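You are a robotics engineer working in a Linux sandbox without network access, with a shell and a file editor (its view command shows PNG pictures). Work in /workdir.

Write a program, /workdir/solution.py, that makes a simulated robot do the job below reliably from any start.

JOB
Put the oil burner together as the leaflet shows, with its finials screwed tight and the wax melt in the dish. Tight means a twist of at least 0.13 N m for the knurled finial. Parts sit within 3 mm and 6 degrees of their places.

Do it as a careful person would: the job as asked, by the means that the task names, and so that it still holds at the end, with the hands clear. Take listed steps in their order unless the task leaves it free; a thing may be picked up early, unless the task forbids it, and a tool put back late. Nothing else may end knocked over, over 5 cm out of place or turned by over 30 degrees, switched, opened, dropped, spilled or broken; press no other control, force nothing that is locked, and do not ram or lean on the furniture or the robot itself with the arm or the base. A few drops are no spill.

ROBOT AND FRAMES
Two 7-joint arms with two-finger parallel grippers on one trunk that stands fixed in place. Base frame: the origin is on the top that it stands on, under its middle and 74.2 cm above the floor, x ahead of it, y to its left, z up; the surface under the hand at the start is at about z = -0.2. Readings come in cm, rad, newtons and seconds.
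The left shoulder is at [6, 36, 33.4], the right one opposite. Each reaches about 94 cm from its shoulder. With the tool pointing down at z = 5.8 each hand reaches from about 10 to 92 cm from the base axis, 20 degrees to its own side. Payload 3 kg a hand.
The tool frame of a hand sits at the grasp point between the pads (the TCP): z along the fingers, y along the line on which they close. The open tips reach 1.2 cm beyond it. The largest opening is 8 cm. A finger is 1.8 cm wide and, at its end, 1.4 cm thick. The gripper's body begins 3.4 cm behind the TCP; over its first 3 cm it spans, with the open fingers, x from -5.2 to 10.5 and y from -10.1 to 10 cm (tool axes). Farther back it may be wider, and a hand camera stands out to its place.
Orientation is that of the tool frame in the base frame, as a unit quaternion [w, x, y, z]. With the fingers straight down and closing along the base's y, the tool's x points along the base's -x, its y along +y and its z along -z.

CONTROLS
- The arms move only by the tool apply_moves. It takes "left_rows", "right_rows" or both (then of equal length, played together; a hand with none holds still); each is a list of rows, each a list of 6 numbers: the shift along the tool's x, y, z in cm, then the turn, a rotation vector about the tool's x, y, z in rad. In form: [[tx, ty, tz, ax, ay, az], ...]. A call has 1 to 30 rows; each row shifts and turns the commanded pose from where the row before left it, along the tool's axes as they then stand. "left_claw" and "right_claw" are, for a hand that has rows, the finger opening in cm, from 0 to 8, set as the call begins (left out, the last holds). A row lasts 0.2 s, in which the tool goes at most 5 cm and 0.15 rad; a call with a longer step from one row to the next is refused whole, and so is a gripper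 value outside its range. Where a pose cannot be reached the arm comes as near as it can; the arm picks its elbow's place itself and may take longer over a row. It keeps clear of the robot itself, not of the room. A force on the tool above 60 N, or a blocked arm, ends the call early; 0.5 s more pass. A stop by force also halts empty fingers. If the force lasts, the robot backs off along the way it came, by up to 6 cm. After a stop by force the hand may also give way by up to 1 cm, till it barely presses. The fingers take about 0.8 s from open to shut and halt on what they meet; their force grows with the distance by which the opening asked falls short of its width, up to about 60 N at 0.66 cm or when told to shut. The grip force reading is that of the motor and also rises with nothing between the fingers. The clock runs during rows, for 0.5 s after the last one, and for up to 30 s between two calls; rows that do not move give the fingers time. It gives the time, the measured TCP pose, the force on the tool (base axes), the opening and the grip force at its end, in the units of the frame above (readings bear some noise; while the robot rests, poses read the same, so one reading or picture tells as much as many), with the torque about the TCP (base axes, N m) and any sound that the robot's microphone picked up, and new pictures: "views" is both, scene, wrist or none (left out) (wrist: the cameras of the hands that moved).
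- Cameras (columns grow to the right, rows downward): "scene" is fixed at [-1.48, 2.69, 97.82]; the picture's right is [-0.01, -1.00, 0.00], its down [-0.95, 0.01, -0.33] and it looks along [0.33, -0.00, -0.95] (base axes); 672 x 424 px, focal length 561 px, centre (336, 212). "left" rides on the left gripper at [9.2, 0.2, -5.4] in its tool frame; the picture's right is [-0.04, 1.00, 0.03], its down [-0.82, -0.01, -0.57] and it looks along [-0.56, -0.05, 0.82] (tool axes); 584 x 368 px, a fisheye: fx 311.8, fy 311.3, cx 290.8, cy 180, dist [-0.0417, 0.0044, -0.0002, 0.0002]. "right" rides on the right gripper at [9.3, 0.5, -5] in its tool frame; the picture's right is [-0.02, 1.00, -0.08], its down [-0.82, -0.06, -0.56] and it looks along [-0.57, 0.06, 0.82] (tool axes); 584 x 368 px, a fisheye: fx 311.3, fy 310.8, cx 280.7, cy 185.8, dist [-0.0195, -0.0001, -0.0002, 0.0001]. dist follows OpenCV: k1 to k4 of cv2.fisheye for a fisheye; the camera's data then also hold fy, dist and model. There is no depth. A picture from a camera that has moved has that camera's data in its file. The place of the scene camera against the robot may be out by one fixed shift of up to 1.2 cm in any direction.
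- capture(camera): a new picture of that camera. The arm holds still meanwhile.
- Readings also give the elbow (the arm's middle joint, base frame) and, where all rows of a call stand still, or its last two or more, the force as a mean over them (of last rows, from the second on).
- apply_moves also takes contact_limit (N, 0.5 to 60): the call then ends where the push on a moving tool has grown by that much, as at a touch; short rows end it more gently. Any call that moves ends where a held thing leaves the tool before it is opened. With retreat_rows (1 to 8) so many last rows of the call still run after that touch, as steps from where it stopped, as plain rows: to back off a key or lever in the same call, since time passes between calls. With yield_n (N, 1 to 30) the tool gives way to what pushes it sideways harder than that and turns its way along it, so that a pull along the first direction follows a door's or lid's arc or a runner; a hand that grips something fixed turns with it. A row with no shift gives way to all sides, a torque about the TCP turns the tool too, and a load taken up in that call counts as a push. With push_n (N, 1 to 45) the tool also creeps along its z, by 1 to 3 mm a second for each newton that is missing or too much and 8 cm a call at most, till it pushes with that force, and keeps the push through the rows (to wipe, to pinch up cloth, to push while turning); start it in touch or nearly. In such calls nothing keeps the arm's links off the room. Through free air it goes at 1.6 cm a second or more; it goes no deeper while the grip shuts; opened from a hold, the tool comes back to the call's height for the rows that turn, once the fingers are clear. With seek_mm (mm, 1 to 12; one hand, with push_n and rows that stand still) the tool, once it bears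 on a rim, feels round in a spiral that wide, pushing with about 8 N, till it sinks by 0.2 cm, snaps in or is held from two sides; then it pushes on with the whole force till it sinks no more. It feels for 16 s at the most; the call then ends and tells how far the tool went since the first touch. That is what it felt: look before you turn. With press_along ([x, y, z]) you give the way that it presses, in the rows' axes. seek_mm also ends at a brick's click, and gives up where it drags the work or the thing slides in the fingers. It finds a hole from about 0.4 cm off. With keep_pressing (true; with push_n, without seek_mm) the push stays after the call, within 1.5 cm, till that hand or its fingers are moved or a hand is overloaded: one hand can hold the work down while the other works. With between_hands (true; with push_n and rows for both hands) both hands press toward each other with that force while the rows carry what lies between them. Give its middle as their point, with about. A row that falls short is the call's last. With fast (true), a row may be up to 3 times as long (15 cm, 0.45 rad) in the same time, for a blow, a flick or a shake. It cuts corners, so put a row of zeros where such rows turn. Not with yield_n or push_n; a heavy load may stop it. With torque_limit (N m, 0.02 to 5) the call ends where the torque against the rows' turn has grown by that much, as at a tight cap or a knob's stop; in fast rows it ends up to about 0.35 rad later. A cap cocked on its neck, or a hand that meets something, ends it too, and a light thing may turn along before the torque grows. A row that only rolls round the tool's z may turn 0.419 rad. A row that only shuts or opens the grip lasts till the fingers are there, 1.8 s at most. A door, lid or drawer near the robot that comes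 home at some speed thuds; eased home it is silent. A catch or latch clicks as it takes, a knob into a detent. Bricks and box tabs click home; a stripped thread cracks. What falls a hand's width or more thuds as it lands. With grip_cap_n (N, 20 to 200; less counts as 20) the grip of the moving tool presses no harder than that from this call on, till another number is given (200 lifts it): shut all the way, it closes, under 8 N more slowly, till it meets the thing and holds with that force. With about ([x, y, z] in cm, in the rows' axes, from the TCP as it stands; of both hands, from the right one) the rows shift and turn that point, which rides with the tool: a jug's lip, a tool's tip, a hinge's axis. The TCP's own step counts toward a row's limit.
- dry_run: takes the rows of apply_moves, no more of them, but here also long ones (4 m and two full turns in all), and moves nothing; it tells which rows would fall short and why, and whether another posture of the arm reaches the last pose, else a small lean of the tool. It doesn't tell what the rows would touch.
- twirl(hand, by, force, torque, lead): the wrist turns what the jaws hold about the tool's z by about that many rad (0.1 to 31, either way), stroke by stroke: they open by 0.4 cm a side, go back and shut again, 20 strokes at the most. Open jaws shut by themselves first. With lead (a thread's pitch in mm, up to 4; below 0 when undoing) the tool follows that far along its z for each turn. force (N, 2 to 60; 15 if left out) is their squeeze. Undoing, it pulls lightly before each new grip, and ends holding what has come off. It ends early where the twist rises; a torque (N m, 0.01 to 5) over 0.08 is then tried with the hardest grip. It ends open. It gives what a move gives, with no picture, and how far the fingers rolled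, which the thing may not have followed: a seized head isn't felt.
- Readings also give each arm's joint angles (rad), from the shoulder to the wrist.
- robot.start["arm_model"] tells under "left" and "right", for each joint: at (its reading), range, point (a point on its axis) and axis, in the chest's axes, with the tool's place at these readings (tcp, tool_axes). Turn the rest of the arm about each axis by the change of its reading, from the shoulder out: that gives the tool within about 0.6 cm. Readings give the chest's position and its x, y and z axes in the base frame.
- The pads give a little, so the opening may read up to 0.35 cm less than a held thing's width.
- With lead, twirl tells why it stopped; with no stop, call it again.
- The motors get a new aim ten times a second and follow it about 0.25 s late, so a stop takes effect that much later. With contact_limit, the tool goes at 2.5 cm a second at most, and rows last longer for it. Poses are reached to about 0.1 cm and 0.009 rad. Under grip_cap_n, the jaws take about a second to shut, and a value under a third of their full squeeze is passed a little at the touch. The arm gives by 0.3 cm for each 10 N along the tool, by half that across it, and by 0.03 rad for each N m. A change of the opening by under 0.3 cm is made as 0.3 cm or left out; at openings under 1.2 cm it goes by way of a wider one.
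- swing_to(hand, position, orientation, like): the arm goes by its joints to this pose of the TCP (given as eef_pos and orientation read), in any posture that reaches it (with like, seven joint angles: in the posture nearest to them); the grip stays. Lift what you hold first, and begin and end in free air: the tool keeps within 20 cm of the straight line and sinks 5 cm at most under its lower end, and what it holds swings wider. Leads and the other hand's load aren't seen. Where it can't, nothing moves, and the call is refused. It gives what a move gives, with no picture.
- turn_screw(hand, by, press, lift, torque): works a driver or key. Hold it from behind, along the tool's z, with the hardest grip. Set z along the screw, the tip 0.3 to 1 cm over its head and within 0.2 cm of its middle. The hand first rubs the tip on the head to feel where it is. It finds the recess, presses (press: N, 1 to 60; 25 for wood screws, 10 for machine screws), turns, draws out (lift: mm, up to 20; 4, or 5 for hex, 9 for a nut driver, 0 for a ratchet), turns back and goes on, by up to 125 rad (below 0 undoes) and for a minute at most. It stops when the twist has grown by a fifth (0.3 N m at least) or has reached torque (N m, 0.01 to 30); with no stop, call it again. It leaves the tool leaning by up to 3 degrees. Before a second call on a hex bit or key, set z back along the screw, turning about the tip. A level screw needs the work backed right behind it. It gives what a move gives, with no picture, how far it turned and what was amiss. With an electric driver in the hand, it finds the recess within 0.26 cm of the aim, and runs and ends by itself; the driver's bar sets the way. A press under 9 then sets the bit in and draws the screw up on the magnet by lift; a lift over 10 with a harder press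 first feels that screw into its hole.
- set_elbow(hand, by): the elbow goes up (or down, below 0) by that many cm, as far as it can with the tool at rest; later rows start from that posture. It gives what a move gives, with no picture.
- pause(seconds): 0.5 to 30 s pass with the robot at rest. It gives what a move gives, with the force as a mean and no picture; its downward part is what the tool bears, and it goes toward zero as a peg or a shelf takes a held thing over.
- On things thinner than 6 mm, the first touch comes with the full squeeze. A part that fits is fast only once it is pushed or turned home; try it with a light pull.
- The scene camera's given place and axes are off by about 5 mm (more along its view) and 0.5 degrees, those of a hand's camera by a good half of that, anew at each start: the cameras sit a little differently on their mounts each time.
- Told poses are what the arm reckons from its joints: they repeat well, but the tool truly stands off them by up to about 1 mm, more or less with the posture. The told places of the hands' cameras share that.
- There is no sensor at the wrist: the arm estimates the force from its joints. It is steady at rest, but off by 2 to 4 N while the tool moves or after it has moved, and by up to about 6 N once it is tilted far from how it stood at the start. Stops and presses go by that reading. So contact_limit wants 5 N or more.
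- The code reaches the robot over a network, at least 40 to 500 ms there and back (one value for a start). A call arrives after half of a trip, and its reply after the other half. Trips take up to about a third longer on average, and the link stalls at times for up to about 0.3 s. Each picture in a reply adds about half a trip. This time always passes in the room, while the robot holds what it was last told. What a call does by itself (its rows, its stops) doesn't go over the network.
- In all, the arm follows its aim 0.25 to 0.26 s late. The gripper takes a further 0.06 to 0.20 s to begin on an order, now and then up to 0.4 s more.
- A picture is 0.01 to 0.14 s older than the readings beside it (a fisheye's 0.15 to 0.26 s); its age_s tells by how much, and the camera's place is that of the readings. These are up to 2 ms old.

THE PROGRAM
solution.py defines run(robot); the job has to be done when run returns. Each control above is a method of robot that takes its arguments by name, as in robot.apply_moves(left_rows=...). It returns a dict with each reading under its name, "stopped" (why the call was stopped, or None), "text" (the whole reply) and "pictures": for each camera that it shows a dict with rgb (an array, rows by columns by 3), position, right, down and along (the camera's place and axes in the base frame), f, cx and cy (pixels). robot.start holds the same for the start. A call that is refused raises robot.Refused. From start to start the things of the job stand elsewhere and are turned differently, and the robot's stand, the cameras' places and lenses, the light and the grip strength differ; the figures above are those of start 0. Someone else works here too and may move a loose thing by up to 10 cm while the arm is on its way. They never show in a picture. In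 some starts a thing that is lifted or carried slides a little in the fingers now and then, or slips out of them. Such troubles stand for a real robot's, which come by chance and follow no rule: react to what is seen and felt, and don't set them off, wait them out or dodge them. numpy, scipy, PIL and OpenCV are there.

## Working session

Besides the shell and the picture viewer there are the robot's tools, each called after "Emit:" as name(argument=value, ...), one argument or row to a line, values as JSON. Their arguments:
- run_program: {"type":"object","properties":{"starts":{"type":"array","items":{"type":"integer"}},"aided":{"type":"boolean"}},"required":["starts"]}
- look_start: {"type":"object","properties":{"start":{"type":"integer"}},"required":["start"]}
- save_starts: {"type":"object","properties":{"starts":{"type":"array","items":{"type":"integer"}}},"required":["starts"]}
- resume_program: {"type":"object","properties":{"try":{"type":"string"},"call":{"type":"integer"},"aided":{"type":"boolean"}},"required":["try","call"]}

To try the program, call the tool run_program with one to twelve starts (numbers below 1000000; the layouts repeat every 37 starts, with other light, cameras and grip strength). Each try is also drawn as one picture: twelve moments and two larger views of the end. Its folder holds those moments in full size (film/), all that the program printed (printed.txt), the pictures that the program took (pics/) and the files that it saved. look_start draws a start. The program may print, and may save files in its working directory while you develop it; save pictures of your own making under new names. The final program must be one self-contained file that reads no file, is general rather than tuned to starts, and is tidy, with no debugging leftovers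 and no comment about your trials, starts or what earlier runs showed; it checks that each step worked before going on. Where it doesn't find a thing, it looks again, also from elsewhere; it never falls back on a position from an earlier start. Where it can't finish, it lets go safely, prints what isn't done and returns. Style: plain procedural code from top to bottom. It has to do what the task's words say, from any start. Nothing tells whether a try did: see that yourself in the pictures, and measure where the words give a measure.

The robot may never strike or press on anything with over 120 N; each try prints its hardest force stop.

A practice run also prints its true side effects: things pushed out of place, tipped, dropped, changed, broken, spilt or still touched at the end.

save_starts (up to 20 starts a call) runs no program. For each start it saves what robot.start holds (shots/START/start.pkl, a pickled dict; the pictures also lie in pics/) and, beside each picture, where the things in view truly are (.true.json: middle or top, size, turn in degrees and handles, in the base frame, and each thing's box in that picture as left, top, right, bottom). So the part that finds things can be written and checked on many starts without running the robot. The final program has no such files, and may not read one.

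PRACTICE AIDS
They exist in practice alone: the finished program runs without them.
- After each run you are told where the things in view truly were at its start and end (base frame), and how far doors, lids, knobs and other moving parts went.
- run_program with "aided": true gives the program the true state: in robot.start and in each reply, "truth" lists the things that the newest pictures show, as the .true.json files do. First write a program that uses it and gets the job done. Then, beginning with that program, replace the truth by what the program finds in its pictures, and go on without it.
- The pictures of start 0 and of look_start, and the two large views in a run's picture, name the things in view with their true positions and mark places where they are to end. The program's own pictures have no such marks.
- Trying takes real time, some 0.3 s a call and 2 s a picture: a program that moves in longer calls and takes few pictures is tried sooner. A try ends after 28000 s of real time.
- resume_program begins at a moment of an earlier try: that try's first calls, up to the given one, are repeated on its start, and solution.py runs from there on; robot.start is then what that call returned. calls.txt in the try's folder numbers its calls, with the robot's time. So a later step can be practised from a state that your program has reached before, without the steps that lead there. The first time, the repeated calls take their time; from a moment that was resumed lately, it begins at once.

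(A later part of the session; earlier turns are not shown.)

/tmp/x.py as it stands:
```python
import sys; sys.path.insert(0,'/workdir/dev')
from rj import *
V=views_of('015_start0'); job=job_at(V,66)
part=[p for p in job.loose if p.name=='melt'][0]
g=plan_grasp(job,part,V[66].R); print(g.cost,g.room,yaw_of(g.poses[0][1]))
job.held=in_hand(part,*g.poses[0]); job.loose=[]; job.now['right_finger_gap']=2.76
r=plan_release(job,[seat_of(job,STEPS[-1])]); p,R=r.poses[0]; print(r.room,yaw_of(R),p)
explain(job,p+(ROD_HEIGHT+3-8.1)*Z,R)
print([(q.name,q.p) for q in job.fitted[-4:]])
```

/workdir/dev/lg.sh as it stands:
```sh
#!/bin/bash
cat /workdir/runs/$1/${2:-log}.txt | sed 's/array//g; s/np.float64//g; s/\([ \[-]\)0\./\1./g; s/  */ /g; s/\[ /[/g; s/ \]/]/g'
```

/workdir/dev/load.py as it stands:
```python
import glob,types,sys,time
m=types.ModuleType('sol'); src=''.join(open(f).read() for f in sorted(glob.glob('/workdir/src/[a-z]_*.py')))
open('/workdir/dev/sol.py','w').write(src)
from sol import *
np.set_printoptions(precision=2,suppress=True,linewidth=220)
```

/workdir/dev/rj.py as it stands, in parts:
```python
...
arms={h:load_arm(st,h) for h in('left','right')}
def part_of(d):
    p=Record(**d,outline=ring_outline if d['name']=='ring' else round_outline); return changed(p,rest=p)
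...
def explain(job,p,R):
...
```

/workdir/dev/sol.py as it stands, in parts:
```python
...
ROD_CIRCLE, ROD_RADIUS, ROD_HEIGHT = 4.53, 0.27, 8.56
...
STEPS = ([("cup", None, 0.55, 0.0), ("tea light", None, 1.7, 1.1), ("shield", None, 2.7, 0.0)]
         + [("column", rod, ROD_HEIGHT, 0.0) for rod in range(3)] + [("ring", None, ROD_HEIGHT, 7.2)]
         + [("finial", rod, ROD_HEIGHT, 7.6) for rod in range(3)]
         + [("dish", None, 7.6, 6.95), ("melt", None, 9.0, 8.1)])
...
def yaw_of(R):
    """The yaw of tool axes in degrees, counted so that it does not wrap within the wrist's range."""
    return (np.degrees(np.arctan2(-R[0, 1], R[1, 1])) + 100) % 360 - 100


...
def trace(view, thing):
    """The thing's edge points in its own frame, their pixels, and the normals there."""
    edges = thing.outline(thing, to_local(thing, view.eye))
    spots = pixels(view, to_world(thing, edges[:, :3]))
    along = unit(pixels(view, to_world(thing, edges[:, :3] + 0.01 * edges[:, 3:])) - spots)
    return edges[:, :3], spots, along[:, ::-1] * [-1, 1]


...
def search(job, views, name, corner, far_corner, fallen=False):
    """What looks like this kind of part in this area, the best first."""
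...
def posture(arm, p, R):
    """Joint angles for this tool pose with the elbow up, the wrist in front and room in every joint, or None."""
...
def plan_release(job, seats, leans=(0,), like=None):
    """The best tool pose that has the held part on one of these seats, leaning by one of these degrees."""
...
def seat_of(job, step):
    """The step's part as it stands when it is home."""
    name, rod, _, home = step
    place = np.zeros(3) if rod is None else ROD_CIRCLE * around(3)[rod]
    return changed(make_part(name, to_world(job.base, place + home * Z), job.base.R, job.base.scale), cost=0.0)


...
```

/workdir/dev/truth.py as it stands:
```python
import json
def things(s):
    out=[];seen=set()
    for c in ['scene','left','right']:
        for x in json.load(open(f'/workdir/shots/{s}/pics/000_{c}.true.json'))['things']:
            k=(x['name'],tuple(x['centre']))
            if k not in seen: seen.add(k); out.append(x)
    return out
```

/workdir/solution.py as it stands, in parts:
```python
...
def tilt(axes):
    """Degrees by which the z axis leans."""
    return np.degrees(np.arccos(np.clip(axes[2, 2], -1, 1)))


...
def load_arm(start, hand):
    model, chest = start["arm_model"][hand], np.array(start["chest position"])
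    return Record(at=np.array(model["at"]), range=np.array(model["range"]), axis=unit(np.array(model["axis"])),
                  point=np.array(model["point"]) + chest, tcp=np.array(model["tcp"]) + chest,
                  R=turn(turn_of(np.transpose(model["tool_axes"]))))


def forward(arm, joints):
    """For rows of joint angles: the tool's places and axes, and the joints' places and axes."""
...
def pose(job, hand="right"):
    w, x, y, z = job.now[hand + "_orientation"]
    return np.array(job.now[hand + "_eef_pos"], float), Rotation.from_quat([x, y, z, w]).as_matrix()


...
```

```bash
cd /workdir && dev/lg.sh 015_start0 trace | awk '$2>1034 && $2<1045' | cut -c1-220; cd dev; cat >> /tmp/x.py <<'E'
import re
l=[l for l in open('/workdir/runs/015_start0/trace.txt') if 1037<float(l.split()[1])<1039][-1]
f=lambda k:np.array(re.search(' '+k+r'\[(.*?)\]',l).group(1).split(),float)
job.now['right_eef_pos']=f('p'); job.now['right_joint angles']=f('q'); job.held=part_of(V[67].c['held'])
r=plan_release(job,[seat_of(job,STEPS[-1])]); p,R=r.poses[0]; print(r.room,yaw_of(R),p)
explain(job,p+(ROD_HEIGHT+3-8.1)*Z*job.base.scale,R)
for h in (0,1,2,3,3.4,4): print(posture(arms['right'],p+h*Z,R))
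E
python3 /tmp/x.py | tail -15
```

```text
650 1035.9 pick_up/set_gap 1[. . . . . .] {'right_claw': .0, 'grip_cap_n': 25} p[27.16 -22.94 2.81] q[-1.52 -.28 2.38 2.95 .99 .29 -.65] F[.1 .2 .5] M[.08 -.06 -.03] g2.76 []
651 1037.1 try_step/pick_up 3[.29 .06 -1.47 -. -. .] {'contact_limit': 15} p[27.12 -22.84 4.35] q[-1.36 -.18 2.16 3. .78 .28 -.49] F[-.5 .8 -1.6] M[-.05 -.11 -.08] g2.76 []
652 1038.5 try_step/pick_up 3[.01 -.04 -4.95 -. .01 -.] {} p[27.82 -22.49 9.28] q[-.41 -.36 1.21 3.01 .74 .58 -.46] F[-.4 .1 -1.] M[.07 -.28 -.08] g2.76 []
653 1042.1 travel/follow 6[-17.99 .71 -.42 .01 . -.05] {} p[42.5 -11.81 6.85] q[-.26 .42 .77 2.45 -.52 .63 .38] F[-.1 .2 -1.7] M[.09 -.08 -.01] g2.76 []
654 1043.6 check_grip/look 1[. . . . . .] {'views': 'wrist'} p[42.54 -11.85 6.8] q[-.26 .42 .77 2.45 -.52 .63 .38] F[-.9 1.8 .8] M[-.05 -.16 -.05] g2.76 []
[('finial', array([33.85,  5.09,  9.65])), ('finial', array([26.91,  8.67,  9.68])), ('finial', array([27.29,  0.85,  9.62])), ('dish', array([29.33,  4.82,  9.01]))]
0.05522892495214671 -87.06956090676226 [29.33  4.79 12.36]
from [ 27.82 -22.49   9.28] [-0.41 -0.36  1.21  3.01  0.74  0.58 -0.46] to [29.33  4.79 15.8 ] [-0.44  0.35  1.38  2.57 -0.56  0.43 -3.36] 3.297890925371786 2.112986927974723
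0 -0.28 28 36 [28.95 -0.69 12.95] 9.73
16 -0.15 35 39 [29.76  1.74 13.37] 9.59
21 -0.62 46 49 [30.64  1.56 11.83] 9.69
27 -0.8 48 51 [30.62  1.78 12.58] 10.42
35 -0.25 52 55 [30.59  2.33 13.37] 11.07
42 0.37 56 59 [30.78  2.83 14.  ] 11.19
[-0.14  0.33  1.06  2.57 -0.56  0.32 -3.36]
[-0.23  0.33  1.16  2.57 -0.56  0.35 -3.36]
[-0.32  0.34  1.25  2.57 -0.56  0.38 -3.36]
[-0.41  0.34  1.34  2.57 -0.56  0.41 -3.36]
[-0.44  0.34  1.38  2.57 -0.56  0.42 -3.36]
[-0.49  0.35  1.43  2.57 -0.56  0.44 -3.36]
```

```bash
cd /workdir/dev; cat > /tmp/x.py <<'E'
import sys; sys.path.insert(0,'/workdir/dev')
from truth import things
import collections
D=collections.defaultdict(list)
for s in range(37):
    for t in things(s):
        if 'foot_top_z' in t and t['foot_top_z'][1]>9: D[t['name']].append((round(t['centre'][0]),round(t['centre'][1]),round(t['foot_top_z'][1])))
for k,v in D.items(): print(k,len(v),v[:4])
E
python3 /tmp/x.py; ls ../runs/011_start16/film | head -20
```

```text
oil burner leaflet 36 [(60, 9, 26), (58, -8, 26), (58, 4, 26), (57, 8, 26)]
clothes peg 15 [(87, -25, 12), (86, -25, 11), (95, -12, 12), (94, -18, 12)]
laundry detergent 4 [(61, -43, 28), (65, -36, 28), (57, -43, 28), (55, -45, 28)]
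sealed water bottle 2 [(52, -51, 21), (67, 28, 21)]
spray bottle 16 [(80, 38, 37), (79, 51, 38), (90, 34, 38), (81, 28, 38)]
light bulb 2 [(62, -19, 10), (59, -49, 10)]
marble burner base 4 [(30, 9, 10), (30, 8, 10), (32, 5, 11), (31, -5, 10)]
deodorant can 3 [(62, 33, 16), (53, -43, 16), (24, 59, 16)]
hand soap dispenser 2 [(22, 51, 18), (33, 59, 18)]
cleanser dispenser 2 [(24, 58, 18), (62, -17, 18)]
wrapped toilet roll 4 [(61, -50, 10), (52, -38, 10), (24, 49, 9), (59, -51, 9)]
wash powder box 3 [(57, -46, 17), (59, -42, 16), (53, -43, 16)]
00_0s.png
01_0s.png
02_7s.png
03_7s.png
04_7s.png
05_13s.png
06_13s.png
07_20s.png
08_20s.png
09_20s.png
10_20s.png
11_20s.png
```

View /workdir/runs/018_start17/film.png

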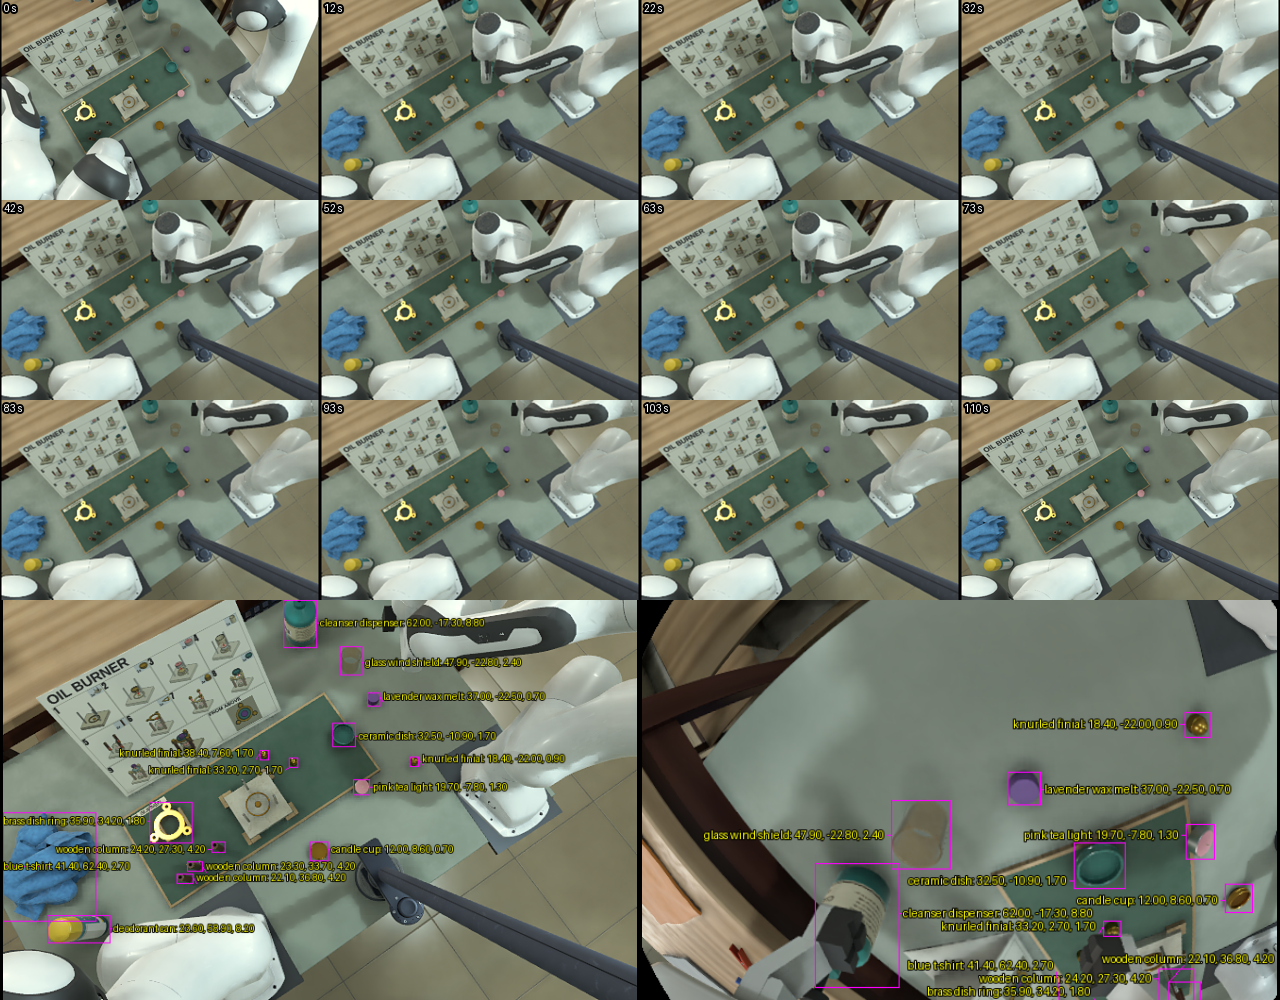

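```bash
cd /workdir && git -C /workdir status 2>&1 | head -2; md5sum src/*; grep -n "LEFT_PARK\|job.aim\|barred" src/*
```

```text
bash: line 219: git: command not found
832d0b12cdaeeebbcc83b2fbda8e5a64  src/a_head.py
1439e2d0e9a2ed646dc7d775865f8201  src/b_geom.py
b3b8ec57278fb0a99e1634cc10b62393  src/c_view.py
e94f8d8d8bc615e58cd0155e0658a937  src/d_fit.py
ac3e1c9133ddeac4ecdc3618dd6191ba  src/e_find.py
ec8b9408031054c4a600702943230480  src/f_room.py
093a56e1c9cfcb9e67dff0754223ef15  src/g_arm.py
b0f2744b77589967982f6164098f3ba1  src/h_move.py
bde25e3d5f698374a25a5f1cf63b9d94  src/i_plan.py
52fc100a236c3603739a70aade7a4f1e  src/j_task.py
src/a_head.py:62:LEFT_PARK = (35.0, 62.0, 48.0)
src/j_task.py:10:    follow(job, path_through(job, [(np.array(LEFT_PARK), down(30))], "left"), "left")
```

```bash
cd /workdir/dev; cat > /tmp/x.py <<'E'
from load import *
import pickle
for s in range(0,40):
    st=pickle.load(open(f'/workdir/shots/{s}/start.pkl','rb')); j=Record(now=st)
    print(s,*[f"{pose(j,h)[0].round()} y{yaw_of(pose(j,h)[1]):.0f} t{tilt(-pose(j,h)[1]):.0f}" for h in('left','right')],end=' | ' if s%2==0 else '\n')
a=load_arm(st,'left'); p,R,P,_=forward(a,[.44,-.3,-1.15,2.1,-.28,1.2,0]); print(p,yaw_of(R[0]),tilt(-R[0]),P[0,3])
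E
PYTHONPATH=. python3 /tmp/x.py; grep -n "swing_to" -B6 -A3 ../runs/018_start17/solution.py | tail -24
```

```text
893-    follow(job, path)
894-    elbows = forward(job.arms["right"], [path[-1][0], job.now["right_joint angles"]])[2][:, 3, 2]
895-    if elbows[0] > elbows[1] + 1.5:
896-        noted(job, job.robot.set_elbow(hand="right", by=float(elbows[0] - elbows[1])))
897-    if miss(job, p, R) > 0.8:
898-        x, y, z, w = Rotation.from_matrix(R).as_quat().tolist()
899:        noted(job, job.robot.swing_to(hand="right", position=p.tolist(), orientation=[w, x, y, z],
900-                                      like=path[-1][0].tolist()))
901-    if miss(job, p, R) > 0.8:
902-        raise Setback("the arm did not reach its pose")
--
1450-def run(robot):
1451-    import pickle,time
1452-    np.set_printoptions(precision=2, suppress=True, linewidth=200)
1453-    job = Record(robot=robot, now=dict(robot.start), arms={hand: load_arm(robot.start, hand) for hand in ("left", "right")}, held=None,base=Record(p=np.array([60,60,0.]),R=np.eye(3),scale=1.))
1454-    clear_the_stage(job); A=job.arms['right']; out=[]
1455-    q=[.44,-.3,-1.15,2.1,-.28,1.2,0]; p,R=forward(job.arms['left'],q)[:2]; x, y, z, w = Rotation.from_matrix(R[0]).as_quat().tolist()
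1456:    noted(job,robot.swing_to(hand='left',position=p[0].tolist(),orientation=[w,x,y,z],like=q))
1457-    rng=np.random.default_rng(0); B=robot_balls(job)
1458-    for start,gen,n in (([30,-5,22.],lambda:rng.uniform(8,16)*heading(rng.uniform(-1.1,1.0))+rng.choice([2,2,8,14,25])*Z,350),([38,-28,22.],lambda:[6,-36,0]+rng.uniform(12,24)*heading(rng.uniform(-.9,1.4))+rng.choice([2,2,5])*Z,300)):
1459-        follow(job,path_through(job,[(np.array(start),down(60))]))Traceback (most recent call last):
  File "/tmp/x.py", line 1, in <module>
    from load import *
  File "/workdir/dev/load.py", line 4, in <module>
    from sol import *
  File "/workdir/dev/sol.py", line 8, in <module>
    import cv2
ModuleNotFoundError: No module named 'cv2'
```

```bash
cd /workdir/dev; echo $PYTHONPATH; cp /tmp/x.py x.py; python3 x.py
```

```text
0 [45. 27. 35.] y0 t0 [58. -8. 29.] y0 t0 | 1 [59. 14. 31.] y0 t0 [ 48. -39.  28.] y0 t0
2 [58. 35. 25.] y0 t0 [ 55. -20.  26.] y0 t0 | 3 [50. 39. 34.] y0 t0 [65. -3. 35.] y0 t0
4 [46. 39. 34.] y0 t0 [62. -4. 28.] y-0 t0 | 5 [48. 28. 28.] y-0 t0 [ 64. -24.  28.] y0 t0
6 [49. 46. 31.] y0 t0 [52. -1. 27.] y0 t0 | 7 [48. 47. 30.] y0 t0 [51.  5. 32.] y0 t0
8 [45. 44. 31.] y0 t0 [51. -9. 32.] y0 t0 | 9 [50. 24. 26.] y0 t0 [ 62. -19.  28.] y0 t0
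10 [43. 47. 35.] y0 t0 [54.  3. 32.] y0 t0 | 11 [49. 46. 33.] y0 t0 [ 63. -13.  36.] y0 t0
12 [58. 28. 28.] y0 t0 [ 50. -18.  29.] y0 t0 | 13 [44. 40. 32.] y0 t0 [ 54. -11.  27.] y0 t0
14 [37. 46. 30.] y0 t0 [64.  5. 29.] y0 t0 | 15 [57.  8. 26.] y0 t0 [ 58. -33.  32.] y0 t0
16 [55. 30. 34.] y0 t0 [ 64. -21.  29.] y0 t0 | 17 [39. 53. 27.] y-0 t0 [60.  3. 35.] y0 t0
18 [57. 30. 28.] y0 t0 [ 56. -21.  33.] y0 t0 | 19 [57. 15. 29.] y0 t0 [ 60. -30.  28.] y-0 t0
20 [49. 46. 33.] y0 t0 [60. -8. 31.] y0 t0 | 21 [60. 14. 32.] y0 t0 [ 56. -35.  34.] y0 t0
22 [62. 17. 28.] y0 t0 [ 61. -27.  30.] y0 t0 | 23 [47. 35. 30.] y0 t0 [56. -4. 33.] y0 t0
24 [64. 21. 25.] y0 t0 [ 64. -25.  34.] y0 t0 | 25 [49. 43. 30.] y0 t0 [53. -2. 32.] y0 t0
26 [50. 44. 29.] y0 t0 [61. -4. 34.] y0 t0 | 27 [53. 30. 25.] y0 t0 [ 66. -10.  30.] y0 t0
28 [47. 48. 29.] y-0 t0 [48.  2. 34.] y-0 t0 | 29 [43. 36. 34.] y0 t0 [65. -3. 29.] y0 t0
30 [55. 29. 30.] y0 t0 [ 53. -15.  24.] y-0 t0 | 31 [44. 31. 33.] y0 t0 [ 58. -18.  35.] y0 t0
32 [38. 55. 30.] y0 t0 [58.  5. 30.] y-0 t0 | 33 [59.  5. 25.] y0 t0 [ 50. -34.  35.] y0 t0
34 [50. 45. 31.] y0 t0 [56. -2. 34.] y0 t0 | 35 [61. 27. 32.] y0 t0 [ 69. -36.  24.] y0 t0
36 [62. 20. 31.] y0 t0 [ 53. -18.  25.] y0 t0 | 37 [47. 30. 30.] y0 t0 [ 65. -20.  28.] y0 t0
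38 [66. 16. 28.] y0 t0 [ 56. -33.  26.] y0 t0 | 39 [51. 23. 26.] y0 t0 [ 68. -18.  24.] y0 t0
[[41.85 72.92 36.52]] 33.464938673135805 1.278859889450046 [ 3.67 45.44 64.58]
```

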